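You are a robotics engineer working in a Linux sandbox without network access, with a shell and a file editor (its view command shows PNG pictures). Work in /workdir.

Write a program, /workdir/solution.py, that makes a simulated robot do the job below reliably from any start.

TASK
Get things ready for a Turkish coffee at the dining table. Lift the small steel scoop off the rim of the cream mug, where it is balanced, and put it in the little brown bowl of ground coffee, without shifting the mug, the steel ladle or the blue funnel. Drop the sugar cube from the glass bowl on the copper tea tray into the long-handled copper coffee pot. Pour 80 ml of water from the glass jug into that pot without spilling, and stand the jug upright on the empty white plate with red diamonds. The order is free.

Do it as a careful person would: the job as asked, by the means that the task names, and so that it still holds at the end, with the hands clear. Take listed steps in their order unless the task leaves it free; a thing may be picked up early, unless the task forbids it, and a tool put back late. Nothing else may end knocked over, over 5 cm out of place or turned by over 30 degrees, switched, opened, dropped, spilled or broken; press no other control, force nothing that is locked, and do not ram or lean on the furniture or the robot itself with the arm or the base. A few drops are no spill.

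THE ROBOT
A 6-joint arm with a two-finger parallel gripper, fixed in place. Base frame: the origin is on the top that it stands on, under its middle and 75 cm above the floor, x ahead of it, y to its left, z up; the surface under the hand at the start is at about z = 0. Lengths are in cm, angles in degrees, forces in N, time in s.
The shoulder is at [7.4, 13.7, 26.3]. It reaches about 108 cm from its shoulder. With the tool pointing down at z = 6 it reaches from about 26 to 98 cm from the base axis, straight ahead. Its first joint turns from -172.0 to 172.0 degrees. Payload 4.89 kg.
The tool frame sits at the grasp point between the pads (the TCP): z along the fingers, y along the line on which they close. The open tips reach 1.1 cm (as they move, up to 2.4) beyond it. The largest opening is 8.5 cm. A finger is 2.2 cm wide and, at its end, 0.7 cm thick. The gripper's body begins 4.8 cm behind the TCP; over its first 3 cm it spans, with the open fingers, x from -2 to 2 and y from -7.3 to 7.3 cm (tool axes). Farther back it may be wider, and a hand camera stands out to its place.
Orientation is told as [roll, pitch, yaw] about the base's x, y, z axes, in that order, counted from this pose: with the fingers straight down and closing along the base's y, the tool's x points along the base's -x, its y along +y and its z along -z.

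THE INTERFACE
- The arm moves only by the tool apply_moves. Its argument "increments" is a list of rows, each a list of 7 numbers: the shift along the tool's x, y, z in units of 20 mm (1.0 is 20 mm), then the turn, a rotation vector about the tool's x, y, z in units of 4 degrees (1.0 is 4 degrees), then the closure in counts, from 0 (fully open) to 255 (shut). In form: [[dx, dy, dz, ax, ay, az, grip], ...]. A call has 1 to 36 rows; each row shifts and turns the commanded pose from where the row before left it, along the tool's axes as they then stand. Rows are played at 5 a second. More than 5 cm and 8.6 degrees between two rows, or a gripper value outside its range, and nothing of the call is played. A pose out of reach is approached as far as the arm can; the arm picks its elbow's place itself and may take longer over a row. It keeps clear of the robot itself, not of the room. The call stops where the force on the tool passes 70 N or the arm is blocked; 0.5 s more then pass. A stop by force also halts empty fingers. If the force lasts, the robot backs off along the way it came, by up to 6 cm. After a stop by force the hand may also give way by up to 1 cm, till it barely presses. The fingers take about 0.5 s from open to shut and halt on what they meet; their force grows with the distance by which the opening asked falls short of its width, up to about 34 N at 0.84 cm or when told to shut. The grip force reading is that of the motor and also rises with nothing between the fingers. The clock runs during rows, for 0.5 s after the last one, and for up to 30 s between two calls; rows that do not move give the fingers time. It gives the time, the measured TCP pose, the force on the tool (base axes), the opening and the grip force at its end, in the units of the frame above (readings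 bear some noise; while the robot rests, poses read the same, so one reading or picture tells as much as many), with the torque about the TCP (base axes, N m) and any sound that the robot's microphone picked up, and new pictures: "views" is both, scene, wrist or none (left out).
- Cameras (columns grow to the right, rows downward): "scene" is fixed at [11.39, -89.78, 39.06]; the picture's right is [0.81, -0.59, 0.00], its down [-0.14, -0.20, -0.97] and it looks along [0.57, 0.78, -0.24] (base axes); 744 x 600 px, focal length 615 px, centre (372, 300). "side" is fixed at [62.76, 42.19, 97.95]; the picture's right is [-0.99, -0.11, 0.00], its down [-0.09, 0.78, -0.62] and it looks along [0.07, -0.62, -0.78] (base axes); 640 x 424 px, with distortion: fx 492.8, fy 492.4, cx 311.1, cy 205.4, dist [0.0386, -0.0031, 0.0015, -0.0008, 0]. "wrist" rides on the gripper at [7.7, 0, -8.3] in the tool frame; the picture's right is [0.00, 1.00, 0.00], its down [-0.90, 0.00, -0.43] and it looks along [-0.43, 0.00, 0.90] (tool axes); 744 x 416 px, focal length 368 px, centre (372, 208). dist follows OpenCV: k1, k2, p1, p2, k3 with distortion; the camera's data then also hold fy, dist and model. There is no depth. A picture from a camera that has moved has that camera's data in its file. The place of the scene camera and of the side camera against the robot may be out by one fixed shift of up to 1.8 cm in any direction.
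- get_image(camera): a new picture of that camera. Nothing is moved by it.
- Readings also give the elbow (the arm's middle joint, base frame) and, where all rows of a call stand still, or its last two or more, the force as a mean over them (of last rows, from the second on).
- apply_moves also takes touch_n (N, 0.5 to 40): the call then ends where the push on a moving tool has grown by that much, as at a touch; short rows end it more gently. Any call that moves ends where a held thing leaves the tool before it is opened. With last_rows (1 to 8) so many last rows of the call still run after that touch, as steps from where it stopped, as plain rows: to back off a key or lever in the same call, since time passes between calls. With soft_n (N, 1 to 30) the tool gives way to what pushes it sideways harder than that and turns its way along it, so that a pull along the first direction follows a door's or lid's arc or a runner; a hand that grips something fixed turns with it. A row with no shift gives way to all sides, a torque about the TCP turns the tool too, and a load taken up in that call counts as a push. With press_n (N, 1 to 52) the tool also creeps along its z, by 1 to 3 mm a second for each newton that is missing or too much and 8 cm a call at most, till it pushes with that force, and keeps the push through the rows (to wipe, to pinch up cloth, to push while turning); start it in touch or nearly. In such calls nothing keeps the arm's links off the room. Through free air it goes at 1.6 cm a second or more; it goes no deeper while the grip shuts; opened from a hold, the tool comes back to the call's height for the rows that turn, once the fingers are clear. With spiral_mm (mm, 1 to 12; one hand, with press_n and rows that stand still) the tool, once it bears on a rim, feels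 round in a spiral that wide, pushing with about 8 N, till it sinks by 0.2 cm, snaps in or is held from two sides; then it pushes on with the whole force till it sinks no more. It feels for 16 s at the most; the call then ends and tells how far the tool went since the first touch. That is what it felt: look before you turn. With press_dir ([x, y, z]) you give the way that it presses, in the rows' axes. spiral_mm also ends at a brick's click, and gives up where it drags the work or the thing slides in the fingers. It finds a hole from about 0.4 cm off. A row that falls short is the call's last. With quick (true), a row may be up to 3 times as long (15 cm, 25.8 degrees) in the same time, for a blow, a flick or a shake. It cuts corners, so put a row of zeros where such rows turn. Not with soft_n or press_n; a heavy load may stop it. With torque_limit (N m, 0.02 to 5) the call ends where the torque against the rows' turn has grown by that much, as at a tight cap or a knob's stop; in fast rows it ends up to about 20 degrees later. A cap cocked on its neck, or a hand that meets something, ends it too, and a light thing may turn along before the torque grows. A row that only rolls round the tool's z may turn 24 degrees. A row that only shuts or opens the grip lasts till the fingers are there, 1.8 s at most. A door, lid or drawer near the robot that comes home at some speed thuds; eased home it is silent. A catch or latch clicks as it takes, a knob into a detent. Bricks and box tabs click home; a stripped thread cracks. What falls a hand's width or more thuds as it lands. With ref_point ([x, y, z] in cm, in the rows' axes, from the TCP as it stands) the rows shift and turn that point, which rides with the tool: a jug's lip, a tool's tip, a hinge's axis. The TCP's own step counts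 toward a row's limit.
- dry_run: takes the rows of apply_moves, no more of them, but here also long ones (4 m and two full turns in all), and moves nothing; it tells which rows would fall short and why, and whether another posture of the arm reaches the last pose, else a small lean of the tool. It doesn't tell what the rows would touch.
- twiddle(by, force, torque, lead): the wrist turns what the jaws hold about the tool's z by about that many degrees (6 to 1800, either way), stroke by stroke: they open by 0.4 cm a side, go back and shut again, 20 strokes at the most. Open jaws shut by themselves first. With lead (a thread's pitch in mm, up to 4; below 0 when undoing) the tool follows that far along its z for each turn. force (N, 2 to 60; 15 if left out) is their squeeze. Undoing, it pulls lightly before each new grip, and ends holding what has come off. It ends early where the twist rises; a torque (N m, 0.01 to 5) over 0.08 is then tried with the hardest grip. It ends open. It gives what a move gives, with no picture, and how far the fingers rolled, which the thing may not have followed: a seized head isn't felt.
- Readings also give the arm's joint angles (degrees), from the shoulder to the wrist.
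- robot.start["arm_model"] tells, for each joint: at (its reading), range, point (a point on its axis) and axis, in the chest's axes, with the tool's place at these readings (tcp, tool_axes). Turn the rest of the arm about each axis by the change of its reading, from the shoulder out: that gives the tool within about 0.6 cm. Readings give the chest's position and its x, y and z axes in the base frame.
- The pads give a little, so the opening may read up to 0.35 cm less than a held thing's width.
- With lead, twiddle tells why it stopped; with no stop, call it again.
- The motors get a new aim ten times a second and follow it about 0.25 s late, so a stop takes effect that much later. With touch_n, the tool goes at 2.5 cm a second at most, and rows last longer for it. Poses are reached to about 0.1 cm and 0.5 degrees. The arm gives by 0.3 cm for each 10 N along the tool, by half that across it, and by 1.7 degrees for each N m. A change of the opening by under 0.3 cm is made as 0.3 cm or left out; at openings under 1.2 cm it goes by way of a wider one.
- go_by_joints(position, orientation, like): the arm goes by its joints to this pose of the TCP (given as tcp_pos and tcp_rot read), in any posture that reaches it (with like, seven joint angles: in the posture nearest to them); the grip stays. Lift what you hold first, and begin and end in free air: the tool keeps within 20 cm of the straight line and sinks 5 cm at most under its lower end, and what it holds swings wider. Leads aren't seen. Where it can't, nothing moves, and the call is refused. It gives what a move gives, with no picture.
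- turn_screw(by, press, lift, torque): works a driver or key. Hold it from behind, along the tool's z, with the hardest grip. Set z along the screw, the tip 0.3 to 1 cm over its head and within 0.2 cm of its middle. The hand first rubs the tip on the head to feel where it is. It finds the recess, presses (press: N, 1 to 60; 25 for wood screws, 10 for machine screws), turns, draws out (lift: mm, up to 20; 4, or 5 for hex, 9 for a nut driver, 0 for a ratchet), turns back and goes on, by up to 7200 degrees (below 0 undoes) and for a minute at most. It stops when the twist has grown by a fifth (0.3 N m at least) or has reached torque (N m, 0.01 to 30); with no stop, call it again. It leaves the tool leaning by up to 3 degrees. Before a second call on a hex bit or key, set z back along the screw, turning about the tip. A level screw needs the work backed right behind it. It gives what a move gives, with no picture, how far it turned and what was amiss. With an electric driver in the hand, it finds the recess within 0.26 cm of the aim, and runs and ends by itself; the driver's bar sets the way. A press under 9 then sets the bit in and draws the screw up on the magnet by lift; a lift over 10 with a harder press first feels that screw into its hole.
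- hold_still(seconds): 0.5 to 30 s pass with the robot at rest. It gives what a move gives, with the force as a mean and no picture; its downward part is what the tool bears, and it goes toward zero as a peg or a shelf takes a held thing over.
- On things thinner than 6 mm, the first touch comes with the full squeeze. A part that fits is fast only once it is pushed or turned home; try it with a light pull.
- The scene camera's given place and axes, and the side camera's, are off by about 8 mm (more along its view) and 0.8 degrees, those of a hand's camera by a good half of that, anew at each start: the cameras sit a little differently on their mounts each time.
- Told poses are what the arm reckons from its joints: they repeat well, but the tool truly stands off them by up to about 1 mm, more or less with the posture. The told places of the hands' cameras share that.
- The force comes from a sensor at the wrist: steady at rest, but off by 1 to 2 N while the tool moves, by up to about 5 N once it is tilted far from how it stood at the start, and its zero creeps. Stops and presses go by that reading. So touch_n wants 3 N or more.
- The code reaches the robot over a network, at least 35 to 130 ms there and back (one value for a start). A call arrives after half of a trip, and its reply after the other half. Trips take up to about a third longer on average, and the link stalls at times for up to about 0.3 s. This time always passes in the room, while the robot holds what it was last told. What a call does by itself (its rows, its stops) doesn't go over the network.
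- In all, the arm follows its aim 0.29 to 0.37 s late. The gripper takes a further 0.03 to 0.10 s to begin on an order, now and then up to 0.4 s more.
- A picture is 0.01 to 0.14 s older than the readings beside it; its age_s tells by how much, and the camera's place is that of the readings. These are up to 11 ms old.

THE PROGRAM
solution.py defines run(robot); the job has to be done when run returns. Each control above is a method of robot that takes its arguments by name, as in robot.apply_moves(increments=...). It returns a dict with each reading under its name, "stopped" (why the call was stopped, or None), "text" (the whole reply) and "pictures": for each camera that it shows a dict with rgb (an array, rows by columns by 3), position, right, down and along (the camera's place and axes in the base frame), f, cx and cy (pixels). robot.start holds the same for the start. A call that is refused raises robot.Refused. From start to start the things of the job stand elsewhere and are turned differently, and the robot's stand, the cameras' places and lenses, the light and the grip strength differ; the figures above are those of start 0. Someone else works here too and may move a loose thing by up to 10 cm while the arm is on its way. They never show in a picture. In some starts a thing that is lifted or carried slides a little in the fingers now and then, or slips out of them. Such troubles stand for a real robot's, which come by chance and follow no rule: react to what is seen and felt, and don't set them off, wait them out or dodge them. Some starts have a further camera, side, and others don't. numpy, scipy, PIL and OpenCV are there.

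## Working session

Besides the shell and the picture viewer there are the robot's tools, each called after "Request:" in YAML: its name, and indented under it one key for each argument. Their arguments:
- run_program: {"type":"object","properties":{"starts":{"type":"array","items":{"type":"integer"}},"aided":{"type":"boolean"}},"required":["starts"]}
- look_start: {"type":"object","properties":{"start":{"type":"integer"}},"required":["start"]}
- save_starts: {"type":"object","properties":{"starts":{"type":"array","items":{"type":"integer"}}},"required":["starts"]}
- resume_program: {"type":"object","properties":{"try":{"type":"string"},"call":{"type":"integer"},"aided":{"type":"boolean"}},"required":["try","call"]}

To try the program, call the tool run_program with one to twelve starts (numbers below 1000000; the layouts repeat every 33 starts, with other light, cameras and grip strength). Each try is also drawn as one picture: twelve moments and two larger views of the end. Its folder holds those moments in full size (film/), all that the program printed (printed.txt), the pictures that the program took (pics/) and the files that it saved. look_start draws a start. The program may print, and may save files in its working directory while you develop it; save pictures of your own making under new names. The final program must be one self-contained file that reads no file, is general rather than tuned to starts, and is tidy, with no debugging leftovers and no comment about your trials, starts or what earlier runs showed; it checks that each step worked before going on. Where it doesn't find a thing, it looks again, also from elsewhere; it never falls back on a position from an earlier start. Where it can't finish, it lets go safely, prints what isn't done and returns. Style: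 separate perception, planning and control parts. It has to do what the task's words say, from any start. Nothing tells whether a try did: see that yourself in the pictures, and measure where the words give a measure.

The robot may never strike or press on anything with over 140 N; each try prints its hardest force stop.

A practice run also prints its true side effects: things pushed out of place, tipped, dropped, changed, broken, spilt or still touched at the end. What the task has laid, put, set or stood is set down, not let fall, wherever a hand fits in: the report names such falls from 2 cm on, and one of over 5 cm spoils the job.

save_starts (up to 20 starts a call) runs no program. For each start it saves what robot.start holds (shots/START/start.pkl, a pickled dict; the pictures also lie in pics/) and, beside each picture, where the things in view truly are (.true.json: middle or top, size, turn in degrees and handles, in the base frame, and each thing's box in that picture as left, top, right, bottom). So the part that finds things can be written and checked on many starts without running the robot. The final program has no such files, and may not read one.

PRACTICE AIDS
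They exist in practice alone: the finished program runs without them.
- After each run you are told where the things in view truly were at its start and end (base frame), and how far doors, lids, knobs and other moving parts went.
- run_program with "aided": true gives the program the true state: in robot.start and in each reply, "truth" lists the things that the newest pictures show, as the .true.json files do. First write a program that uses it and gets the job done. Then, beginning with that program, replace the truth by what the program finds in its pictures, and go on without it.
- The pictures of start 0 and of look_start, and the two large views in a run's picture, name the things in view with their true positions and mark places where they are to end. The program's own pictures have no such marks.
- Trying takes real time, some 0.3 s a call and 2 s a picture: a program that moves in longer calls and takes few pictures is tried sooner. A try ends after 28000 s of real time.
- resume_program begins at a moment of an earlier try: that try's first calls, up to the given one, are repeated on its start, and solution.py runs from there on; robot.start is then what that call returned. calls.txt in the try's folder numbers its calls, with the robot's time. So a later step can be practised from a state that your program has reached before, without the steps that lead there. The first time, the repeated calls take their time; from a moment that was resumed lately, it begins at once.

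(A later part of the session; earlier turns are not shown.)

```bash
cd /workdir; cat src/70_job.py
```

```text
# ======================================================================================================================
# The job
# ======================================================================================================================

TRAVEL_HEIGHT = 26.0
SURVEYS = [(66, (27, 9, -9, -27, -45)), (54, (-70, -50, -32, -14, 4, 22, 40, 60))]      # radius, azimuths
# The height of what the camera aims at, and the camera's height over it.
CLOSE_LOOKS = {"jug": (15, 24), "pot": (7, 24), "scoop": (10, 22), "cube": (2, 21), "bowl": (2, 26), "plate": (2, 32),
               "tray": (2, 40)}
PEEK_SLANTS = {"pot": 31, "plate": 42}
ALL_SIDES = range(-180, 180, 10)
MOVED_AT_MOST = 13.0


class Scout:
    """Takes the hand's camera round the table and keeps the planner's places up to date."""

    def __init__(self, arm, planner):
        self.arm, self.planner, self.places = arm, planner, planner.places
        self.mount = upright(np.zeros(3))
        self.overview, self.closeups = [], []

    def travel(self, goal):
        """Takes the arm to a posture or a tool pose."""
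        posture = self.arm.kin.joints(goal) if isinstance(goal, Pose) else goal
        if posture is None:
            raise Trouble("a pose is out of reach")
        height, pace = (CARRY_HEIGHT, STEADY) if len(self.planner.load) else (TRAVEL_HEIGHT, BRISK)
        self.arm.move(self.planner.route(self.arm.posture, posture, height), pace)

    def view(self):
        return View(self.arm.picture(), self.mount)

    def look(self, name, near, aside=0.0, twist=0.0):
        """A view from above a thing's place, or from so far to its side."""
        low, high = CLOSE_LOOKS[name]
        target = at_height(near, low)
        eye = target + high * UP + aside * heading(bearing(near - self.arm.kin.base) + 90)
        like = self.arm.posture
        like[5] -= twist * np.sign(like[5])
        self.travel(self.planner.view(like, eye, target))
        return self.view()

    def survey(self, radius, azimuths):
        self.overview = []
        for azimuth in azimuths:
            posture = self.planner.survey(self.arm.posture, azimuth, radius)
            if posture is not None:
                self.travel(posture)
                self.overview.append(self.view())

    def calibrate(self):
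        """Surveys the table and finds the camera's true mount from that and from a few lower, rolled views."""
        self.survey(*SURVEYS[0])
        near = (self.candidates("bowl") + [np.array([65.0, 0, 0])])[0]
        views = [self.look("tray", near, aside, twist) for aside, twist in ((-8, 0), (8, 100), (0, 100))]
        self.mount = calibrate_mount(self.overview + views)

    def candidates(self, name):
        """Places where the newest survey makes a thing likely, the likeliest first."""
        found = sightings({"scoop": "mug", "cube": "tray"}.get(name, name), self.overview,
                          at_height(self.arm.kin.base, 0) + [55, 0, 0], 70, 0.25)
        return [foot for evidence, foot in found if evidence > max(0.15, 0.3 * found[0][0])]

    def leads(self, name):
        if name in self.places:
            yield self.places[name].p
        else:
            yield from self.candidates(name)
        for survey in SURVEYS:
            self.survey(*survey)
            yield from self.candidates(name)

    def inspect(self, name, near):
        """A thing's pose from close views about a lead, or None."""
        on_plate = name == "jug" and apart(near, self.places["plate"].p) < 4
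        floor = PLATE_FLOOR if on_plate else 0
        near = at_height(near, floor)
        for _ in range(2):
            top = self.look(name, near)
            pose = locate(name, [top], near, MOVED_AT_MOST)
            if pose is None:
                return None
            off, near = apart(pose.p, near), at_height(pose.p, floor)
            if off < 4:
                break
        if name in ("plate", "tray", "bowl"):
            return pose
        self.closeups = [top] + [self.look(name, near, aside) for aside in ((10, -10) if name == "jug" else (10,))]
        return locate(name, self.closeups, near, 3)

    def find(self, name):
        """Looks for a thing where it was, and then all over the table."""
        for near in self.leads(name):
            pose = self.inspect(name, near)
            if pose is not None:
                self.places[name] = pose
                if name == "scoop":
                    self.places["mug"] = pose.then(SCOOP_ON_MUG.inverse())
                return pose
        raise Trouble(f"the {name} is nowhere to be seen")

    def peek(self, name, pinch, like, sides=ALL_SIDES):
        """With the jug in the hand, finds the pot or the plate anew. Gives the view that shows it."""
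        radius, height = ROUND_THINGS[name][:2]
        last = self.places[name].p
        leads = [last] + [last + 8 * heading(angle) for angle in (0, 120, 240)]
        for _ in range(6):
            if not leads:
                break
            lead = leads.pop(0)
            self.travel(self.planner.peek(like, pinch, lead + height * UP, radius, PEEK_SLANTS[name], sides))
            view = self.view()
            free = past_jug(view, self.arm.pose.then(pinch.inverse()))
            pose = confirm(name, free, self.places[name]) or locate(name, [free], last, MOVED_AT_MOST)
            if pose is not None:
                self.places[name] = pose
                if apart(pose.p, lead) < 2:
                    return view
                leads.insert(0, pose.p)
        raise Trouble(f"the {name} can't be seen past the jug")


@dataclass
class Hold:
    """A thing in the fingers: where it came from, the tool in its frame as gripped, and its handle's angle there."""
    name: str
    origin: Pose
    gripped: Pose
    handle: float = 0.0
    slide: float = 0.0
    lean: float = 0.0

    @property
    def pinch(self):
        """The tool in the thing's frame now."""
        return slid(self.slide, self.lean).inverse().then(self.gripped)

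    @property
    def balls(self):
        shape = {"jug": jug_balls(self.handle), "cube": CUBE_BALLS, "scoop": SCOOP_BALLS}[self.name]
        return moved(shape, self.pinch.inverse())


class Job:
    ATTEMPTS = 5

    def __init__(self, robot):
        kinematics = Kinematics(robot.start)
        self.places = {}
        self.arm = Arm(robot, kinematics)
        self.planner = Planner(kinematics, self.places)
        self.scout = Scout(self.arm, self.planner)
        self.hold = None
        self.spout = None
        self.empty_pot = None       # a view of the pot before the first water, and its place then
        self.water = 0.0

    def run(self):
        steps = [("look round the table", self.look_round), ("pour the water into the pot", self.pour_water),
                 ("stand the jug on the plate", self.stand_jug), ("drop the sugar cube into the pot", self.drop_cube),
                 ("put the scoop into the bowl", self.put_scoop)]
        undone = [f"{name} ({trouble})" for name, step in steps if (trouble := self.attempt(step))]
        print("Not done: " + "; ".join(undone) if undone else f"All done, with {self.water:.0f} ml in the pot.")

    def attempt(self, step):
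        """Tries a step a few times. Gives the last trouble if it never works."""
        for _ in range(self.ATTEMPTS):
            try:
                return step()
            except Trouble as trouble:
                print(f"Trouble: {trouble}")
                last = trouble
                self.let_go()
        return last

    # What the steps share

    def holding(self):
        least, most = {"jug": (0.2, 1.0), "cube": (1.35, 2.4), "scoop": (0.25, 1.4)}[self.hold.name]
        return least < self.arm.width < most

    def view(self):
        """A view past what is in the hand."""
        view = self.scout.view()
        return self.follow_jug(view) if self.hold and self.hold.name == "jug" else view

    def sight(self, name, tool):
        """Goes to a tool pose near a thing. Tells whether the thing is still there, and refines its place."""
        self.scout.travel(tool)
        pose = confirm(name, self.view(), self.places[name])
        self.places[name] = pose or self.places[name]
        return pose is not None

    def reach(self, name, pinch, away):
        """Brings the open hand that far away from its pinch on a thing. Gives the tool's pose for the pinch."""
        if not self.sight(name, self.places[name].then(pinch).shifted(away)):
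            raise Trouble(f"the {name} is no longer where it was")
        return self.places[name].then(pinch)

    def shut_on(self, hold, opening):
        self.arm.grip(opening)
        self.hold, self.planner.load = hold, hold.balls
        if not self.holding():
            raise Trouble(f"the fingers missed the {hold.name}")

    def carry(self, name, plan, height):
        """Brings the held thing this high over the pose that the plan gives in another thing's frame."""
        for _ in range(3):
            rest = plan()
            there = self.sight(name, self.places[name].then(rest).then(self.hold.pinch).shifted(height * UP))
            if not self.holding():
                raise Trouble(f"the {self.hold.name} has slipped out of the fingers")
            if there:
                return self.places[name].then(rest)
            if self.hold.name == "jug":
                self.scout.peek(name, self.hold.pinch, self.arm.posture)
            else:
                self.scout.find(name)
        raise Trouble(f"the {name} is no longer where it was")

    def set_down(self, pose):
        """Lowers the held thing to about this pose. Tells whether it came to rest."""
        doubt, force = (1.6, 4.5) if self.hold.name == "jug" else (0.9, 1.8)
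        return self.arm.lower(pose.then(self.hold.pinch), doubt, force)

    def release(self, opening, rise):
        """Opens the fingers a little and draws them up and away."""
        self.arm.grip(max(opening, self.arm.opening))
        self.hold, self.planner.load = None, NO_BALLS
        self.arm.straight(self.arm.pose.shifted(rise * UP), GENTLE)
        self.arm.grip(OPEN)

    def put_back(self):
        """Sets the held thing down where it came from or, if the arm can't get there, on what is under it."""
        hold = self.hold
        with suppress(Trouble):
            self.scout.travel(hold.origin.then(hold.pinch).shifted(JUG_LIFT * UP))
            self.view()
        if apart(self.arm.pose.p, hold.origin.then(hold.pinch).p) > 2 or not self.set_down(hold.origin):
            self.arm.feel(Pose(at_height(self.arm.pose.p, 2), self.arm.pose.R), 6)

    def let_go(self):
        """Puts back what is still in the fingers and takes the hand up."""
        hold = self.hold
        if hold:
            if self.holding() and self.arm.pose.p[2] > hold.origin.then(hold.pinch).p[2] + 0.5:
                with suppress(Trouble):
                    self.put_back()
            self.places[hold.name] = hold.origin.then(upright(np.zeros(3), hold.handle))
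        with suppress(Trouble):
            self.release(3.2, max(0.0, 21 - self.arm.pose.p[2]))

    def look_round(self):
        self.scout.calibrate()
        for name in ("mill", "mug", "bowl", "tray", "plate"):
            found = self.scout.candidates(name)
            if found:
                self.places[name] = upright(found[0])

    # The jug

    def take_jug(self, to_pour):
        for name in ("pot", "plate") if to_pour else ("plate",):
            if name not in self.places:
                self.scout.find(name)
        place = self.scout.find("jug")
        if to_pour and self.spout is None:
            level = jug_level(self.scout.closeups[1:], place)
            if level is None:
                raise Trouble("the water in the jug can't be seen")
            self.spout = Spout(level)
        pinch, handle = self.planner.jug_grasp(to_pour)
        from_handle = upright(np.zeros(3), -handle)
        self.arm.opening = 3.5
        tool = self.reach("jug", from_handle.then(pinch), JUG_LIFT * UP)
        self.arm.straight(tool.shifted(JUG_LIFT * UP))
        if self.arm.feel(tool, 6):
            raise Trouble("the fingers met something on their way into the jug")
        self.shut_on(Hold("jug", self.places.pop("jug").then(from_handle), pinch, handle), SHUT)
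        self.arm.straight(tool.shifted(JUG_LIFT * UP), GENTLE)

    def follow_jug(self, view):
        """Keeps track of the jug's slides in the fingers. Gives the view without the jug."""
        hold, tool = self.hold, self.arm.pose
        slide = jug_slide(view, tool.then(hold.gripped.inverse()))
        if slide is None or not self.holding():
            raise Trouble("the jug isn't in the fingers as it should be")
        hold.slide, hold.lean = slide
        self.planner.load = hold.balls
        return past_jug(view, tool.then(hold.pinch.inverse()))

    def pour_water(self):
        self.take_jug(to_pour=True)
        for _ in range(5):
            course = self.planner.pour_course(self.hold.pinch, self.hold.handle)[1]
            if course is None:
                raise Trouble("there is no room to tilt the jug over the pot")
            self.gauge_pot(self.arm.kin.joints(self.pouring(course, 0)))
            wanted = WATER_WANTED - self.water
            if wanted < 3.5:
                return
            if self.hold.slide > 1.1:
                raise Trouble("the jug has slid too far in the fingers")
            self.tip(course, self.spout.pulse(wanted if wanted < 45 else 0.62 * wanted))
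        raise Trouble("too little water has reached the pot")

    def gauge_pot(self, like):
        """Finds the pot past the jug, always from the same side, and measures the water in it."""
        if self.empty_pot is None:
            view = self.scout.peek("pot", self.hold.pinch, like)
            self.empty_pot = view, self.places["pot"]
        else:
            earlier, place = self.empty_pot
            view = self.scout.peek("pot", self.hold.pinch, like, [bearing(place.p - earlier.pose.p)])
            water = max(self.water, pot_water(view, self.places["pot"], earlier, place) or 0)
            self.spout.learn(water - self.water)
            self.water = water
        self.follow_jug(view)

    def pouring(self, course, tilt):
        return pouring(self.places["pot"].p, course, tilt).then(self.hold.pinch)

    def tip(self, course, tilts):
        """Tilts the jug over the pot up to the first of these tilts, goes through them row by row, and rights it."""
        self.scout.travel(self.pouring(course, 0))
        try:
            self.arm.move(lambda t: self.pouring(course, tilts[0] * t), STEADY)
            before_pulse(self)
            self.arm.move_rows([self.pouring(course, tilt) for tilt in tilts[1:]])
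        finally:
            tilt = np.degrees(np.arccos(np.clip(self.arm.pose.then(self.hold.pinch.inverse()).R[2, 2], -1, 1)))
            self.arm.move(lambda t: self.pouring(course, tilt * (1 - t)), STEADY)

    def stand_jug(self):
        if self.hold is None:
            self.take_jug(to_pour=False)
        hold = self.hold
        jug = self.carry("plate", lambda: self.planner.cheapest([self.planner.standing(hold.pinch, hold.handle)],
                                                                "the plate"), JUG_LIFT)
        if not self.set_down(jug):
            raise Trouble("the jug doesn't come to rest on the plate")
        self.places["jug"] = jug.then(upright(np.zeros(3), hold.handle))
        self.release(3.5, JUG_LIFT)
        if locate("jug", [self.scout.look("jug", jug.p)], jug.p, 2.5) is None:
            raise Trouble("the jug doesn't stand in the middle of the plate")

    # The sugar cube

    def drop_cube(self):
        pot = self.scout.find("pot")
        before = self.scout.closeups[0]
        self.scout.find("tray")
        self.places.setdefault("cube", self.places["tray"])
        self.scout.find("cube")
        pinch = self.planner.cube_grasp(self.arm.posture)
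        self.arm.opening = 2.9
        tool = self.reach("cube", pinch, 7 * UP)
        self.arm.straight(tool.shifted(2 * UP))
        if not self.arm.feel(tool.shifted(-1 * UP), 4) or self.arm.pose.p[2] > tool.p[2] + 0.7:
            raise Trouble("the fingers didn't reach the floor of the sugar bowl")
        self.arm.straight(self.arm.pose.shifted(0.2 * UP), GENTLE)
        cube = self.places["cube"]
        self.shut_on(Hold("cube", cube, cube.inverse().then(self.arm.pose)), 1.2)
        self.arm.straight(self.arm.pose.shifted(11 * UP))
        pinch = self.hold.pinch
        tool = self.carry("pot", lambda: self.planner.cube_drop(self.arm.posture, pinch), 8).then(pinch)
        self.arm.straight(tool.shifted(3 * UP))
        if self.arm.feel(tool, 4):
            raise Trouble("the fingers met the pot")
        self.release(2.3, 8)
        change = pot_floor_change(self.scout.look("pot", self.places["pot"].p), self.places["pot"], before, pot)
        note('floor change', round(change, 2))
        if change < 0.3:
            raise Trouble("the sugar cube isn't seen in the pot")

    # The scoop

    def put_scoop(self):
        self.scout.find("bowl")
        self.scout.find("scoop")
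        pinch = self.planner.scoop_grasp()
        back = -self.places["scoop"].then(pinch).R[:, 2]
        self.arm.opening = 3.0
        tool = self.reach("scoop", pinch, 8 * back)
        self.arm.straight(tool.shifted(3 * back))
        if self.arm.feel(tool, 4):
            raise Trouble("the fingers met something beside the scoop")
        self.shut_on(Hold("scoop", self.places["scoop"], pinch), SHUT)
        self.arm.straight(tool.shifted(3 * UP), GENTLE)
        self.arm.straight(self.arm.pose.shifted(4 * back))
        scoop = self.carry("bowl", lambda: self.planner.scoop_rest(self.arm.posture, pinch), 2.5)
        if not self.set_down(scoop):
            raise Trouble("the scoop doesn't come to rest in the bowl")
        note('rests', (self.arm.pose.p - scoop.then(pinch).p).round(2))
        self.release(2.5, 9)
        if not scoop_in_bowl(self.scout.look("bowl", self.places["bowl"].p), scoop, self.places["bowl"]):
            raise Trouble("the scoop doesn't lie in the bowl")


def run(robot):
    Job(robot).run()
```

```bash
cd /workdir; cat src/32_outline.py src/34_locate.py src/36_gauge.py src/40_kin.py
```

```text
def strokes(corners, spacing=0.4):
    """An outline: short strokes (start, end) along the line through these corners."""
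    corners = np.asarray(corners, float)
    parts = []
    for a, b in zip(corners, corners[1:]):
        count = max(1, round(np.linalg.norm(b - a) / spacing))
        starts = a + (np.arange(count)[:, None] + 0.5) / count * (b - a)
        parts.append(np.stack([starts, starts + 0.02 * unit(b - a)], 1))
    return np.vstack(parts)


def circle(radius, z, x=0.0, count=48):
    angles = np.arange(count)[:, None] * 360.0 / count + [0, 0.5]
    return radius * heading(angles) + [x, 0, z]


def bar(start, end, width):
    """The two sides of a handle from one (x, z) to another."""
    return np.vstack([strokes([(start[0], y, start[1]), (end[0], y, end[1])]) for y in (-width / 2, width / 2)])


def outline_scores(views, outline, places, axes, blur=0.0):
    """How well the outline lies on the pictures' edges, up to 1, for each of many poses."""
    points = np.einsum("mij,nkj->mnki", axes, outline, optimize=True) + places[:, None, None]
    scores = []
    for view in views:
        at = view.pixels(points)
        stroke = (at[:, :, 1] - at[:, :, 0]) @ [1, 1j]
        edges = view.sample(blurred(view.edges, blur) if blur else view.edges, points[:, :, 0]) @ [1, 1j]
        seen = view.sees(points[:, :, 0])
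        along = -(edges * np.exp(-2j * np.angle(stroke))).real * seen
        scores.append(along.sum(1) / np.maximum(seen.sum(1), 0.6 * len(outline)))
    return np.mean(scores, axis=0)


def fit_outline(views, outline, guess, doubt):
    """Score and pose of the best fit near a guess. The doubt is that of its x, y, z, roll, pitch and yaw."""
    random = np.random.default_rng(0)
    best, scatter = np.zeros((1, 6)), np.diag(np.square(doubt, dtype=float))
    for blur in (3, 3, 2, 2, 1.2, 1.2, 0.7, 0.7, 0, 0, 0):
        trials = np.vstack([best[:1], random.multivariate_normal(best.mean(0), scatter, 500)])
        axes = guess.R @ Rotation.from_euler("xyz", trials[:, 3:], degrees=True).as_matrix()
        scores = outline_scores(views, outline, guess.world(trials[:, :3]), axes, blur)
        best = trials[np.argsort(-scores)[:30]]
        scatter = 1.2 * np.cov(best.T) + 0.15 * scatter
    k = np.argmax(scores)
    return float(scores[k]), Pose(guess.world(trials[k, :3]), axes[k])


def square(side, z=0.0, spacing=0.2):
    return strokes(side / np.sqrt(2) * heading(45.0 + 90 * np.arange(5)) + z * UP, spacing)


JUG_HANDLE_OUTLINE = np.vstack([bar((5.4, 14.6), (10, 14.1), 0.3), bar((5.4, 14.6), (10, 14.1), 0.9),
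                                bar((10, 13.5), (9.6, 7), 0.8)])
OUTLINES = {
    "jug": np.vstack([circle(4.85, JUG_HEIGHT), circle(4.6, JUG_HEIGHT)]),
    "pot": circle(3.52, POT_HEIGHT),
    "plate": circle(8.45, PLATE_HEIGHT, count=96),
    "bowl": circle(BOWL_RIM, BOWL_HEIGHT),
    "tray": circle(TRAY_RIM, TRAY_HEIGHT),
    "cube": square(CUBE_SIDE),
    "scoop": np.vstack([circle(SCOOP_CUP_RIM, 0, SCOOP_CUP, 32), bar((-2.2, 0), (SCOOP_END, 0), SCOOP_HANDLE),
                        strokes([(SCOOP_END, -0.45, 0), (SCOOP_END, 0.45, 0)], 0.15)]),
}


def yawed(yaws):
    return Rotation.from_euler("z", np.reshape(yaws, (-1, 1)), degrees=True).as_matrix()


def sightings(name, views, near, reach, step=0.15):
    """The likeliest (evidence, foot) pairs for a round thing within reach of a point."""
    points = lifted(grid(near, reach + 15, step), near[2])
    scores = round_thing_map(name, views, points, step) * (np.linalg.norm(points - near, axis=2) < reach)
    return peaks(scores, points, 4, 3.0)


def jug_handle(views, foot):
    yaws = np.arange(0, 360, 1.0)
    scores = outline_scores(views, JUG_HANDLE_OUTLINE, np.tile(foot, (360, 1)), yawed(yaws), 1.5)
    return scores.max(), yaws[scores.argmax()]


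def pot_handle(views, foot):
    yaws, along = np.arange(0, 360, 1.0), np.arange(4.5, 14.5, 0.25)[:, None]
    points = foot + along * heading(yaws)[:, None] + (7.8 + 0.15 * along) * UP
    scores = np.mean([view.sample(brass(view), points) for view in views], axis=(0, 2))
    scores = gaussian_filter1d(scores, 2, mode="wrap")
    return scores.max(), yaws[scores.argmax()]


def locate_round(name, views, near, reach):
    """The pose of a round thing within reach of a point, or None."""
    evidence, foot = sightings(name, views, near, reach)[0]
    if evidence < 0.3:
        return None
    foot = fit_outline(views, OUTLINES[name], upright(foot), [0.15, 0.15, 0, 0, 0, 0])[1].p
    evidence, yaw = {"jug": jug_handle, "pot": pot_handle}.get(name, lambda *_: (1.0, 0.0))(views, foot)
    return upright(foot, yaw) if evidence > 0.09 else None


def scoop_on_mug(views, foot):
    """Score and pose of the scoop that best fits the rim of a mug at about this place."""
    feet, yaws = lifted(grid(foot, 0.6, 0.3), 0).reshape(-1, 3), np.arange(0, 360, 3.0)
    places = (feet[:, None] + yawed(yaws) @ SCOOP_ON_MUG.p).reshape(-1, 3)
    axes = np.tile(yawed(yaws) @ SCOOP_ON_MUG.R, (len(feet), 1, 1))
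    k = np.argmax(outline_scores(views, OUTLINES["scoop"], places, axes, 2.0))
    tilt = 1.0 if len(views) > 1 else 0.0
    return fit_outline(views, OUTLINES["scoop"], Pose(places[k], axes[k]), [0.2, 0.2, 0.2 * tilt, 0, tilt, 1.5])


def locate_scoop(views, near, reach):
    """The pose of the scoop on a mug within reach of a point, or None."""
    score, pose = max((scoop_on_mug(views, foot) for _, foot in sightings("mug", views, at_height(near, 0), reach)),
                      key=lambda fit: fit[0])
    return pose if score > 0.3 else None


def locate_cube(views, near, reach, step=0.1):
    """The pose of the sugar cube within reach of a point, or None."""
    points = lifted(grid(near, reach + 2, step), SUGAR_BOWL_FLOOR + CUBE_HEIGHT)
    blobs = np.mean([ring_mean(view, white(view), points, 0, 0.7, step)
                     - ring_mean(view, white(view), points, 1.3, 1.9, step) for view in views], axis=0)
    yaws, fits = np.arange(0, 90, 3.0), []
    for evidence, top in peaks(blobs, points, 6, 1.5):
        yaw = yaws[np.argmax(outline_scores(views, OUTLINES["cube"], np.tile(top, (30, 1)), yawed(yaws), 2.0))]
        doubt = [0.1, 0.1, 0.15 if len(views) > 1 else 0, 0, 0, 3]
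        score, pose = fit_outline(views, OUTLINES["cube"], upright(top, yaw), doubt)
        fits.append((score * evidence, pose))
    score, pose = max(fits, key=lambda fit: fit[0])
    return pose if score > 0.35 else None


def locate(name, views, near, reach):
    if name == "scoop":
        return locate_scoop(views, near, reach)
    return locate_cube(views, near, reach) if name == "cube" else locate_round(name, views, near, reach)


def in_sight(view, outline, pose):
    return outline[view.sees(pose.world(outline[:, :1]))[:, 0]]


def confirm(name, view, pose):
    """The thing's pose, refined in a view from close by; None if it isn't there any more."""
    outline = in_sight(view, OUTLINES[name], pose)
    if len(outline) < 0.15 * len(OUTLINES[name]):
        return None
    turning = 1.5 if name in ("cube", "scoop") else 0
    score, found = fit_outline([view], outline, pose, [0.2, 0.2, 0, 0, 0, turning])
    note('confirm', name, round(score, 2), pose.local(found.p).round(2), round(len(outline) / len(OUTLINES[name]), 2))
    return found if score > 0.27 and apart(found.p, pose.p) < 0.8 else None


def scoop_in_bowl(view, scoop, bowl):
    """Whether the scoop lies about as it was laid, with its cup in the bowl."""
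    score, found = fit_outline([view], OUTLINES["scoop"], scoop, [0.5, 0.5, 0.2, 0, 3, 5])
    note('scoop in bowl', round(score, 2), (found.world([SCOOP_CUP, 0, 0]) - bowl.p).round(2), turn_between(scoop.R, found.R).round())
    return score > 0.25 and apart(found.world([SCOOP_CUP, 0, 0]), bowl.p) < BOWL_RIM - SCOOP_CUP_RIM


def slid(slide, lean):
    """Where a jug that has slid down and tipped in the fingers lies in the frame that it had before."""
    R = turn([0, 1, 0], -lean)
    return Pose(JUG_PINCH - R @ JUG_PINCH - slide * UP, R)


def silhouette(view, jug):
    """The strokes that bound the jug's body in a view."""
    rings = np.vstack([circle(radius, z, count=160) for radius, z in JUG_PROFILE])
    return rings[cv2.convexHull(view.pixels(jug.world(rings[:, 0])).astype(np.float32), returnPoints=False).ravel()]


def past_jug(view, jug):
    """The view without the part that the jug in the hand covers."""
    corners = view.pixels(jug.world(silhouette(view, jug)[:, 0])).astype(np.int32)
    return view.through(cv2.erode(cv2.fillConvexPoly(view.clear.copy(), corners, 0), np.ones((15, 15))))


def jug_slide(view, jug):
    """How far the held jug has slid and tipped from where it was gripped, or None if it isn't seen.

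    Its rim, next to the camera, tells the slide. The outline of its foot tells when it has tipped much.
    """
    view, pads = view.through(np.ones_like(view.clear)), upright(JUG_PINCH)
    rim = np.vstack([circle(radius, JUG_HEIGHT, count=160) for radius in (4.87, 4.63)])
    slides = np.arange(-0.7, 4.5, 0.05)
    guesses = [jug.then(slid(slide, np.interp(slide, [0, 1.2, 2.5], [0, 1.5, 8]))) for slide in slides]
    scores = [outline_scores([view], in_sight(view, rim, guess), guess.p[None], guess.R[None]) for guess in guesses]
    fits = []
    for _, (k,) in peaks(np.array(scores), np.arange(len(slides)).reshape(-1, 1, 1), 3, 12):
        body = silhouette(view, guesses[k])
        outline = np.vstack([in_sight(view, rim, guesses[k]), body[body[:, 0, 2] < 6]])
        fits.append(fit_outline([view], outline - pads.p, guesses[k].then(pads), [0.15, 0.15, 0.2, 1.2, 2, 0]))
    score, found = max(fits, key=lambda fit: fit[0])
    slide, lean = JUG_PINCH[2] + 0.1 - jug.local(found.p)[2], -turn_between(jug.R, found.R)[1]
    note('slide', round(score, 2), round(slide, 2), 'lean', round(lean, 1))
    return (slide, lean if lean > 3.5 else 1.3 * slide) if score > 0.2 else None


def water_line(view, tint, foot, radius, heights, half_angle):
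    """Height and clearness of the step from the water's blue to the dry wall, on a vessel's far side."""
    angles = bearing(foot - view.pose.p) + np.linspace(-half_angle, half_angle, 41)
    wall = foot + radius[:, None, None] * heading(angles) + heights[:, None, None] * UP
    step = heights[1] - heights[0]
    rises = np.sort(gaussian_filter1d(view.sample(tint, wall), 0.15 / step, axis=0, order=1) / step, axis=1)
    rise = rises[:, 8:-8].mean(1)
    return heights[0] + step * crest(rise, int(np.argmax(rise))), float(rise.max())


def jug_level(views, jug):
    """The height of the water in the jug from slanting views into its mouth, or None."""
    heights = np.arange(1.5, 12, 0.02)
    radius = np.interp(heights, JUG_PROFILE[:, 1], JUG_PROFILE[:, 0]) - 0.35
    lines = [water_line(view, view.warmth, jug.p, radius, heights, 50) for view in views]
    levels = [level for level, clearness in lines if clearness > 0.08]
    return float(np.mean(levels)) if levels and np.ptp(levels) < 1.0 else None


def pot_foot(view, pot):
    """The pot's foot as exactly as the thin copper line of its far rim tells it."""
    feet = lifted(grid(pot.p, 0.4, 0.02), pot.p[2])
    arc = heading(bearing(pot.p - view.pose.p) + np.linspace(-80, 80, 41))
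    inner, rim, outer = (view.sample(view.redness, feet.reshape(-1, 1, 3) + radius * arc + POT_HEIGHT * UP)
                         for radius in (3.2, 3.45, 3.7))
    ridge = np.clip(rim - (inner + outer) / 2, -0.1, 0.3).mean(1).reshape(feet.shape[:2])
    return feet[0, 0] + np.r_[summit(ridge) * 0.02, 0]


def seen_again(image, earlier, view, shift, z):
    """An image of an earlier view, laid over this view so that a level of the pot, shifted since, coincides."""
    rows, columns = np.indices(image.shape)
    return earlier.sample(image, view.hit(np.dstack([columns, rows]), z) - shift)


def pot_water(view, pot, earlier, pot_earlier):
    """The water in the pot, from what has turned blue since an earlier view from the same side; None if nothing has."""
    foot = pot_foot(view, pot)
    tint = view.warmth - seen_again(earlier.warmth, earlier, view, foot - pot_foot(earlier, pot_earlier), 2.0)
    heights = np.arange(0.2, 4.0, 0.02)
    level, clearness = water_line(view, tint, foot, np.full(len(heights), POT_INSIDE), heights, 40)
    note('pot level', round(level, 3), round(clearness, 3))
    return np.pi * POT_INSIDE ** 2 * (level - POT_FLOOR) if clearness > 0.06 else None


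def pot_floor_change(view, pot, earlier, pot_earlier):
    """How much the most changed cube-sized patch of the pot's floor differs between two views from above."""
    floor = lifted(grid((0, 0), 4, 0.1), 1.0)
    change = view.sample(view.light, floor + pot.p) - earlier.sample(earlier.light, floor + pot_earlier.p)
    return float(np.max(np.abs(blurred(change, 4)) * (np.linalg.norm(floor, axis=2) < 3.4)))


# ======================================================================================================================
# Planning
# ======================================================================================================================

CAMERA_IN_TOOL = Pose(np.array([7.7, 0.0, -8.3]),
                      np.column_stack([[0, 1, 0], unit([-0.902, 0, -0.431]), unit([-0.431, 0, 0.902])]))


class Kinematics:
    """The six-joint arm in its elbow-up posture."""

    def __init__(self, start):
        model, chest = start["arm_model"], np.array(start["chest position"])
        point, axis = np.array(model["point"]) + chest, np.array(model["axis"])
        self.base = point[0]
        self.offset = (point[5] - point[0]) @ axis[1]
        self.upper = np.linalg.norm(np.cross(point[3] - point[1], axis[1]))
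        self.fore = np.linalg.norm(np.cross(point[4] - point[3], axis[1]))
        self.wrist = (point[5] - point[6]) @ axis[5]
        self.hand = (model["tcp"] + chest - point[5]) @ axis[6]
        self.limits = np.array(model["range"])[[0, 1, 3, 4, 5, 6]] + [4.0, -4.0]
        self.limits[2, 0] = 12.0                      # short of the stretched elbow
        self.limits[4] = 15.0, 165.0                  # short of the wrist's singular postures

    def joints(self, pose, strict=True):
        """Joint angles for a tool pose, or None if it is out of reach."""
        x, z = pose.R[:, 0], pose.R[:, 2]
        centre = pose.p - self.hand * z - self.base
        span = np.hypot(centre[0], centre[1])
        if span < self.offset + 5:
            return None
        q1 = np.arctan2(centre[1], centre[0]) - np.arcsin(self.offset / span)
        out, side = np.array([np.cos(q1), np.sin(q1), 0]), np.array([-np.sin(q1), np.cos(q1), 0])
        link = unit(np.cross(side, z))
        far, high = (centre + self.wrist * link) @ out, centre[2] + self.wrist * link[2]
        bend = (far ** 2 + high ** 2 - self.upper ** 2 - self.fore ** 2) / (2 * self.upper * self.fore)
        if strict and abs(bend) > 1:
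            return None
        q3 = np.arccos(np.clip(bend, -1, 1))
        q2 = np.arctan2(far, high) - np.arctan2(self.fore * np.sin(q3), self.upper + self.fore * np.cos(q3))
        q4 = q2 + q3 - np.arctan2(link[2], -link @ out)
        q = np.degrees([q1, q2, q3, q4, np.arccos(side @ z), np.arctan2(np.cross(link, x) @ z, link @ x)])
        q[3] = wrap(q[3] - 100) + 100
        if strict and (np.any(q < self.limits[:, 0]) or np.any(q > self.limits[:, 1])):
            return None
        return q

    def chain(self, q):
        """Elbow, first wrist joint, the side of the arm's plane, the wrist link's direction and the tool pose."""
        out, side = heading(q[0]), heading(q[0] + 90)
        a, b, c = np.radians([q[1], q[1] + q[2], q[1] + q[2] - q[3]])
        elbow = self.base + self.upper * (np.sin(a) * out + np.cos(a) * UP)
        wrist = elbow + self.fore * (np.sin(b) * out + np.cos(b) * UP) + self.offset * side
        link = np.sin(c) * UP - np.cos(c) * out
        z = turn(link, q[4]) @ side
        x = turn(z, q[5]) @ link
        tool = Pose(wrist - self.wrist * link + self.hand * z, np.column_stack([x, np.cross(z, x), z]))
        return elbow, wrist, side, link, tool

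    def pose(self, q):
        return self.chain(q)[-1]

    def arm_balls(self, q):
        """Balls (x, y, z, radius) that cover the forearm and the wrist."""
        elbow, wrist, side, link, tool = self.chain(q)
        end, centre, z = wrist - self.offset * side, wrist - self.wrist * link, tool.R[:, 2]
        points = [np.linspace(elbow, end, 9), np.linspace(end - 1.5 * side, wrist, 4),
                  np.linspace(wrist + 1.5 * link, centre, 4), np.linspace(centre - 1.5 * z, centre + 10 * z, 4)]
        return np.column_stack([np.vstack(points), np.full(21, 4.8)])

    def trunk_balls(self, q):
        """Balls that cover the column, the shoulder and the upper arm."""
        elbow, _, side = self.chain(q)[:3]
        points = np.vstack([np.linspace(at_height(self.base, 6), self.base, 5),
                            np.linspace(self.base, elbow, 9) + self.offset * side])
        return np.column_stack([points, np.r_[np.full(5, 9.5), np.full(9, 7.5)]])
```

```bash
cd /workdir; cat src/50_plan.py src/60_arm.py
```

```text
# Balls (x, y, z, radius) in the tool frame that cover the gripper's body and the camera, and the shut fingers.
HAND_BALLS = np.array([(0, 0, -9, 4.5), (0, 0, -13, 4.5), (0, 4.5, -6.5, 2.8), (0, -4.5, -6.5, 2.8),
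                       (8, 2, -9.5, 3), (8, -2, -9.5, 3), (0, 0, -2, 2.5), (0, 0, 0.9, 1.5)], float)
FINGER_POINTS = np.array([(1.2, side * y, z) for y, z in ((1.2, 2.4), (2, 0), (3.5, -2), (5, -3.5)) for side in (1, -1)])
CUBE_BALLS = np.array([(0, 0, -0.5, 1.2)])
SCOOP_BALLS = np.array([(SCOOP_CUP, 0, 0, SCOOP_CUP_RIM), (0, 0, 0, 1), (SCOOP_END, 0, 0, 1)])
NO_BALLS = np.empty((0, 4))
CARRY_HEIGHT = 13.0     # what stands on the table is lower than this
JUG_LIFT = 8.0          # takes the fingers out of the jug
LIP_AHEAD = 0.3         # the stream falls ahead of the lip, the last drips behind it
POUR_TILTS = (0, 12, 25, 37, 50, 60, 70, 78, 85)


def between(a, b):
    """The straight way from pose a to pose b, as a function of 0..1."""
    swing = np.radians(turn_between(a.R, b.R))
    return lambda t: Pose(a.p + (b.p - a.p) * t, a.R @ cv2.Rodrigues(swing * t)[0])


def moved(balls, pose):
    return np.column_stack([pose.world(balls[:, :3]), balls[:, 3]])


def jug_balls(handle):
    """Points on the jug, in its own frame, with the handle at this angle."""
    wall = [np.column_stack([r * heading(np.arange(0, 360, 20.0)) + z * UP, np.zeros(18)]) for r, z in JUG_PROFILE]
    return np.vstack(wall + [[*(r * heading(handle) + z * UP), 0.7] for r, z in JUG_HANDLE])


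def posts_of(name, place):
    """Upright cylinders (x, y, radius, top) that cover a thing."""
    along = {"jug": [(0, 5.5, JUG_HEIGHT), (7, 1.2, 15), (9.5, 1.2, 15)],
             "pot": [(0, POT_BELLY, 4), (0, POT_RIM, POT_HEIGHT)] + [(d, 1.3, 8.4 + 0.15 * d) for d in range(5, 16, 2)],
             "mug": [(0, 8.5, 12)], "bowl": [(0, BOWL_RIM, BOWL_HEIGHT)], "plate": [(0, PLATE_RIM, PLATE_HEIGHT)],
             "tray": [(0, TRAY_RIM, TEA_GLASS_HEIGHT)], "mill": [(0, 9.5, 24)]}.get(name, [])
    return np.array([[*(place.p + d * heading(place.yaw))[:2], r, top] for d, r, top in along]).reshape(-1, 4)


def pouring(pot, course, tilt):
    """The jug's pose (x toward the fingers), tilted toward this compass angle with its lip over the pot."""
    R = turn(heading(course + 90), tilt) @ turn(UP, course + 180)
    under_lip = np.max((JUG_PROFILE - JUG_PROFILE[-1]) @ [np.sin(np.radians(tilt)), -np.cos(np.radians(tilt))])
    foot = np.interp(tilt, [20, 52], [CARRY_HEIGHT, 4.5])
    over_rim = (POT_RIM + LIP_AHEAD) / np.tan(np.radians(max(tilt, 45))) + 1.1
    lip = at_height(pot + LIP_AHEAD * heading(course), max(POT_HEIGHT + over_rim, foot + under_lip))
    return Pose(lip - R @ [-JUG_RIM, 0, JUG_HEIGHT], R)


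class Planner:
    """Chooses postures and ways that keep the arm, the hand and its load clear of the things on the table."""

    def __init__(self, kinematics, places):
        self.kin = kinematics
        self.places = places
        self.load = NO_BALLS

    def balls(self, q):
        return np.vstack([self.kin.arm_balls(q), moved(np.vstack([HAND_BALLS, self.load]), self.kin.pose(q))])

    def gap(self, balls, ignore=()):
        """The least distance of the balls from the table and the known things."""
        posts = np.vstack([[0, 0, 1e3, 0]] + [posts_of(*item) for item in self.places.items() if item[0] not in ignore])
        beside = np.linalg.norm(balls[:, None, :2] - posts[:, :2], axis=2) - posts[:, 2]
        above = balls[:, 2:3] - posts[:, 3]
        gaps = np.where((beside > 0) & (above > 0), np.hypot(beside, above), np.maximum(beside, above))
        return float(np.min(gaps - balls[:, 3:]))

    def gap_to_self(self, q, load):
        """The least distance of the hand and a load from the robot's trunk."""
        hand, trunk = moved(np.vstack([HAND_BALLS, load]), self.kin.pose(q)), self.kin.trunk_balls(q)
        return float(np.min(np.linalg.norm(hand[:, None, :3] - trunk[:, :3], axis=2) - hand[:, 3:] - trunk[:, 3]))

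    def room(self, q):
        return min(self.gap(self.balls(q)), self.gap_to_self(q, self.load))

    def route(self, start, end, height):
        """A way between two postures that arches up to this height over the table, as a function of 0..1."""
        def posture(t, lift):
            q = start + (end - start) * t
            unfold = ramp(q[2], 90, 150)
            return q - lift * np.sqrt(max(np.sin(np.pi * t), 0)) * np.array([0, 1, unfold, 1 + unfold, 0, 0])

        def lowest(balls):
            return np.min(balls[:, 2] - balls[:, 3])

        ends = [(self.kin.pose(q).p, self.balls(q)) for q in (start, end)]
        margin = min(3.0, self.room(start) - 0.3, self.room(end) - 0.3)

        def clear(q, slope):
            at = self.kin.pose(q).p
            floor = min([height] + [lowest(balls) + slope * apart(p, at) for p, balls in ends]) - 1.0
            return lowest(self.balls(q)) > floor and self.room(q) > margin

        for slope in (1.0, 0.3):
            for lift in range(0, 41, 2):
                if all(clear(posture(t, lift), slope) for t in eased(24)):
                    return lambda t: self.kin.pose(posture(t, lift))
        raise Trouble("there is no free way for the arm")

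    def view(self, like, eye, target):
        """The posture nearest to a given one with the camera at the eye, or as near as it gets, and on the target."""
        for inward in range(0, 25, 4):
            posture = self.view_from(like, eye + inward * unit(at_height(self.kin.base - eye, 0)), target)
            if posture is not None:
                return posture
        raise Trouble("there is no place to look from")

    def view_from(self, like, eye, target):
        options = []
        aims = ((0, (-160, -40)), (0, (160, -40))) if len(self.load) else ((0, (0, -35)), (40, (-110, -50)), (40, (110, -50)))
        for extra, pixel in aims:
            aim = tool_axes([*pixel, 368.0], np.array([0, 1.0, 0]))
            for roll in range(0, 360, 15):
                camera = Pose(eye, tool_axes(target - eye, heading(roll) + 1e-3 * UP) @ aim.T)
                q = self.kin.joints(camera.then(CAMERA_IN_TOOL.inverse()))
                if q is not None:
                    options.append((extra + 3 * max(0, 35 - q[2]) + np.abs(q - like).max(), q))
        return next((q for _, q in sorted(options, key=lambda o: o[0]) if self.room(q) > 3), None)

    def survey(self, like, azimuth, radius):
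        """The posture for a view straight down from high above, with the picture's long side pointing outward."""
        eye = at_height(self.kin.base, 66) + radius * heading(azimuth)
        postures = [self.kin.joints(Pose(eye, tool_axes(-UP, heading(azimuth + side))).then(CAMERA_IN_TOOL.inverse()))
                    for side in (90, -90)]
        return min((q for q in postures if q is not None), key=lambda q: np.abs(q - like).max(), default=None)

    def peek(self, like, pinch, target, radius, slant, azimuths):
        """The posture nearest to a given one that shows a round thing at a slant, past the upright jug in the hand."""
        camera, options = pinch.then(CAMERA_IN_TOOL), []
        hand = CAMERA_IN_TOOL.local(np.vstack([self.load[:, :3], FINGER_POINTS]))
        depth = (CARRY_HEIGHT + camera.p[2] - target[2]) / np.cos(np.radians(slant))
        for azimuth in azimuths:
            ray = turn(heading(azimuth + 90), -slant) @ -UP
            x, y, z = ray @ camera.R
            free = min(np.arccos(np.max(hand @ [x, y, z] / np.linalg.norm(hand, axis=1))),
                       0.79 - abs(np.arctan2(x, z)), 0.51 - abs(np.arctan2(y, z))) - radius / depth
            for yaw in range(0, 360, 15):
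                R = turn(UP, yaw)
                q = self.kin.joints(Pose(target - R @ (depth * ray + camera.p), R).then(pinch))
                if q is not None:
                    options.append((np.abs(q - like).max() + 3 * max(0, 30 - q[2]) + 1000 * max(0, 0.1 - free), q))
        posture = next((q for _, q in sorted(options, key=lambda o: o[0]) if self.room(q) > 1.5), None)
        if posture is None:
            raise Trouble("there is no place to look from with the jug in the hand")
        return posture

    def strain(self, poses, ignore=(), load=NO_BALLS):
        """A cost for passing through these tool poses: it grows near things, the table and the joints' limits."""
        postures = [self.kin.joints(pose) for pose in poses]
        if any(q is None for q in postures) or np.abs(np.diff(postures, axis=0)).max(initial=0) > 60:
            return np.inf
        arm = np.vstack([self.kin.arm_balls(q) for q in postures])
        arm_gap = self.gap(arm)
        hand_gap = self.gap(np.vstack([moved(HAND_BALLS[:6], pose) for pose in poses]), ignore)
        hand_gap = min([hand_gap] + [self.gap_to_self(q, load) for q in postures])
        if min(arm_gap, hand_gap) < 1.0:
            return np.inf
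        slack = np.minimum(postures - self.kin.limits[:, 0], self.kin.limits[:, 1] - postures).min(axis=0)
        return (max(0, 6 - arm_gap) ** 2 + max(0, 4 - hand_gap) ** 2 + max(0, 15 - np.min(arm[:, 2] - arm[:, 3]))
                + 0.2 * np.maximum(0, 15 - slack).sum())

    def pour_course(self, pinch, handle):
        """Cost and compass angle of the best way to tilt the jug over the pot; pinch is the tool in the jug's frame."""
        pot, shape, best = self.places["pot"].p, jug_balls(handle), (np.inf, None)
        for course in np.arange(0, 360, 5.0):
            jugs = [pouring(pot, course, tilt) for tilt in POUR_TILTS]
            cost = self.strain([jug.then(pinch) for jug in jugs], ["jug"], moved(shape, pinch.inverse()))
            if cost < best[0]:
                swept = np.vstack([moved(shape, jug) for jug in jugs])
                gap = self.gap(swept, ["jug", "pot"])
                if gap > 1.2 and self.gap(swept, ["jug"]) > 0.9:
                    best = min(best, (cost + max(0, 4 - gap) ** 2, course), key=lambda b: b[0])
        return best

    def standing(self, pinch, handle):
        """Cost and pose, in the plate's frame, for the best way to stand the jug there."""
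        plate, shape, options = self.places["plate"], jug_balls(handle), []
        for short in (0, 0.5, 1.0):
            for yaw in range(0, 360, 10):
                jug = upright(plate.p + PLATE_FLOOR * UP + short * unit(at_height(self.kin.base - plate.p, 0)), yaw)
                tool = jug.then(pinch)
                cost = self.strain([tool, tool.shifted(JUG_LIFT * UP)], ["jug"], moved(shape, pinch.inverse()))
                if np.isfinite(cost):
                    gap = self.gap(moved(shape, jug.shifted(4 * UP)), ["jug", "plate"])
                    cost += 10 * short + max(0, 4 - gap) ** 2 if gap > 0.5 else np.inf
                options.append((cost, plate.inverse().then(jug)))
            if np.isfinite([cost for cost, _ in options]).any():
                break
        return min(options, key=lambda o: o[0])

    def jug_grasp(self, to_pour):
        """The tool in the jug's frame and its handle's angle there, for a deep pinch on a flat of the wall.

        The pinch is chosen so that it also serves for pouring and for standing the jug on the plate.
        """
        place, best = self.places["jug"], (np.inf, None)
        for pitch in (0, 7, -7, 13, -13):
            for side in (1, -1):
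                R = turn([0, 1, 0], -1) @ turn([1, 0, 0], pitch) @ tool_axes(-UP, np.array([side, 0, 0.0]))
                pinch = Pose(JUG_PINCH - 0.5 * (UP + R[:, 2]), R)
                for extra, handle in ((0, 54), (0, -54), (1, 90), (1, -90), (6, 126), (6, -126)):
                    tool = upright(place.p, place.yaw - handle).then(pinch)
                    cost = extra + abs(pitch) + self.strain([tool, tool.shifted(JUG_LIFT * UP)], ["jug"])
                    if cost < best[0]:
                        cost += self.standing(pinch, handle)[0]
                    if cost < best[0] and to_pour:
                        cost += self.pour_course(pinch, handle)[0]
                    if cost < best[0]:
                        best = cost, (pinch, handle)
        return self.cheapest([best], "the jug")

    def cheapest(self, options, what):
        """The choice with the least cost of (cost, choice) pairs."""
        cost, choice = min(options, key=lambda option: option[0])
        if not np.isfinite(cost):
            raise Trouble(f"{what} is out of reach")
        return choice

    def detour(self, like, pose):
        return np.abs(self.kin.joints(pose, strict=False) - like).max() / 20

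    def cube_grasp(self, like):
        """The tool in the cube's frame, with the camera turned away from the tea glasses."""
        cube, options = self.places["cube"], []
        away = bearing(cube.p - self.places["tray"].p)
        for yaw in (0, 90, 180, 270):
            pinch = Pose(1.6 * UP, tool_axes(-UP, heading(yaw)))
            tool = cube.then(pinch)
            cost = self.strain([tool, tool.shifted(10 * UP)], ["tray"]) + abs(wrap(tool.yaw - away)) / 20
            options.append((cost + self.detour(like, tool), pinch))
        return self.cheapest(options, "the sugar cube")

    def cube_drop(self, like, pinch):
        """The cube in the pot's frame, just inside its mouth."""
        options = []
        for yaw in range(0, 360, 15):
            cube = upright((POT_HEIGHT - 0.9) * UP, yaw)
            tool = self.places["pot"].then(cube).then(pinch)
            options.append((self.strain([tool, tool.shifted(8 * UP)]) + self.detour(like, tool), cube))
        return self.cheapest(options, "the pot")

    def scoop_grasp(self):
        """The tool in the scoop's frame, for a pinch near the handle's end that leans no more than the reach needs."""
        scoop, options = self.places["scoop"], []
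        at, along, across = scoop.world([SCOOP_PINCH, 0, -0.25]), heading(scoop.yaw), heading(scoop.yaw + 90)
        for roll in range(-36, 37, 3):
            for pitch in range(-30, 31, 10):
                R = turn(along, roll) @ turn(across, pitch) @ tool_axes(-UP, across)
                tool = Pose(at - 1.6 * R[:, 2], R)
                cost = self.strain([tool.shifted(-8 * R[:, 2]), tool, tool.shifted(3 * UP)], ["mug"])
                options.append((cost + abs(roll) / 2 + abs(pitch) / 3, scoop.inverse().then(tool)))
        return self.cheapest(options, "the scoop")

    def scoop_rest(self, like, pinch):
        """The scoop in the bowl's frame: its cup on the coffee, a little past the middle, its handle over the rim."""
        options = []
        for yaw in range(0, 360, 15):
            R = turn(UP, yaw) @ turn([0, 1, 0], -12)
            rest = Pose(BOWL_HEIGHT * UP - 0.8 * heading(yaw) - R @ [SCOOP_CUP, 0, 0], R)
            tool = self.places["bowl"].then(rest).then(pinch)
            cost = self.strain([tool, tool.shifted(8 * UP)], ["bowl"]) + self.detour(like, tool)
            room = self.gap(moved(HAND_BALLS[6:], tool) * [1, 1, 0, 1] + [0, 0, 5, 0], ["bowl"])
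            options.append((cost + max(0, 2.5 - room) ** 2, rest))
        return self.cheapest(options, "the bowl")


class Spout:
    """Tells how much a brisk tilt of the jug pours, and learns from what it did pour.

    Water runs over the lip as over a weir, once the tilt passes an onset that rises as the jug empties. Slow water
    clings to the wall and spills, so the jug is tipped quickly, held briefly and tipped back.
    """
    ML_PER_DEGREE, FLOW, LAG = 24.3, 0.054, 0.12

    def __init__(self, level):
        self.onset = 67.0 - 3.15 * (level - 7.05)
        self.tilts = None

    def outflow(self, tilts, onset):
        """What a sequence of tilts, one a row, pours."""
        poured, tilt, tick = 0.0, tilts[0], 0.02
        for aim in np.interp(np.arange(0, len(tilts) + 2, 0.1), np.arange(len(tilts)), tilts):
            tilt += (aim - tilt) * tick / self.LAG
            poured += tick * self.FLOW * max(0.0, self.ML_PER_DEGREE * (tilt - onset) - poured) ** 1.5
        return poured

    def pulse(self, amount):
        """The tilts, one a row, that pour this amount."""
        held = int(np.clip(amount / 8, 1, 7))

        def tilts(peak):
            return peak - np.array([11, 9.5, 6, 2] + [0] * held + [2.5, 7, 11.5, 14])

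        peak = brentq(lambda peak: self.outflow(tilts(peak), self.onset) - amount, self.onset, self.onset + 10)
        self.tilts = tilts(peak)
        return self.tilts

    def learn(self, poured):
        """Takes note of what the last pulse poured."""
        tilts, self.tilts = self.tilts, None
        if tilts is None:
            return
        onset = brentq(lambda onset: self.outflow(tilts, onset) - max(poured, 0.5), tilts.max() - 20, tilts.max())
        self.onset = onset + poured / self.ML_PER_DEGREE


# ======================================================================================================================
# Control
# ======================================================================================================================

BRISK, STEADY, GENTLE, FEELING = (4.5, 8.0), (3.0, 6.0), (1.5, 4.0), (0.6, 2.0)     # cm and degrees a row
OPEN, SHUT = 8.5, 0.0


def paced(way, pace):
    """Stretches of poses along a way, each from rest to rest and short enough for one call."""
    marks = eased(40)
    poses = [way(0.0)] + [way(t) for t in marks]
    rows = np.cumsum([0] + [max(np.linalg.norm(b.p - a.p) / pace[0], np.linalg.norm(turn_between(a.R, b.R)) / pace[1],
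                                1e-6) for a, b in zip(poses, poses[1:])])
    count = int(rows[-1] / 22) + 1
    shares = eased(int(rows[-1] / count * np.pi / 2) + 1)
    return [[way(t) for t in np.interp((k + shares) / count * rows[-1], rows, np.r_[0, marks])] for k in range(count)]


class Arm:
    """Turns poses into the robot's calls and keeps its newest readings."""

    def __init__(self, robot, kinematics):
        self.robot, self.kin = robot, kinematics
        self.reading = robot.start
        self.opening = OPEN

    @property
    def pose(self):
        return Pose(np.array(self.reading["tcp_pos"], float),
                    Rotation.from_euler("xyz", self.reading["tcp_rot"], degrees=True).as_matrix() @ TOOL_DOWN)

    @property
    def posture(self):
        return self.kin.joints(self.pose, strict=False)

    @property
    def width(self):
        return self.reading["gripper_width"]

    def play(self, poses, **options):
        """One call through these poses. Tells why it stopped short, or None."""
        counts = float(np.interp(self.opening, [0, 3.47, 4.16, 8.5], [255, 150, 130, 0]))
        rows = [[*(a.local(b.p) / 2).tolist(), *(turn_between(a.R, b.R) / 4).tolist(), counts]
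                for a, b in zip([self.pose] + poses, poses)]
        try:
            self.reading = self.robot.apply_moves(increments=rows, views="none", **options)
        except self.robot.Refused as refusal:
            raise Trouble(f"a move was refused: {refusal}") from refusal
        note_miss(self, poses)
        if not self.reading["stopped"] and np.linalg.norm(self.pose.p - poses[-1].p) > 1.5:
            return "the arm fell short of its aim"
        return self.reading["stopped"]

    def move_rows(self, poses):
        stop = self.play(poses)
        if stop:
            raise Trouble(stop)

    def move(self, way, pace):
        for poses in paced(way, pace):
            self.move_rows(poses)

    def straight(self, pose, pace=STEADY):
        self.move(between(self.pose, pose), pace)

    def feel(self, pose, force):
        """Goes straight toward the pose till it meets this force. Tells whether it did."""
        return any(self.play(poses, touch_n=force) for poses in paced(between(self.pose, pose), FEELING))

    def lower(self, pose, doubt, force):
        """Goes down to the pose in small steps, within a doubt of its height, till the load rests with this force."""
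        self.straight(pose.shifted(doubt * UP), GENTLE)
        hanging = self.lift()
        for height in np.arange(doubt - 0.25, -doubt, -0.25):
            if self.play([pose.shifted(height * UP)]) or self.reading["contact_force"][2] - hanging > force:
                return True
        return False

    def grip(self, opening):
        self.opening = opening
        self.play([self.pose] * 3)

    def lift(self):
        """The mean upward force on the tool over a short rest."""
        self.reading = self.robot.hold_still(seconds=0.5)
        return self.reading["mean force"][2]

    def picture(self):
        return dict(self.robot.get_image(camera="wrist")["pictures"]["wrist"], opening=self.width)
```

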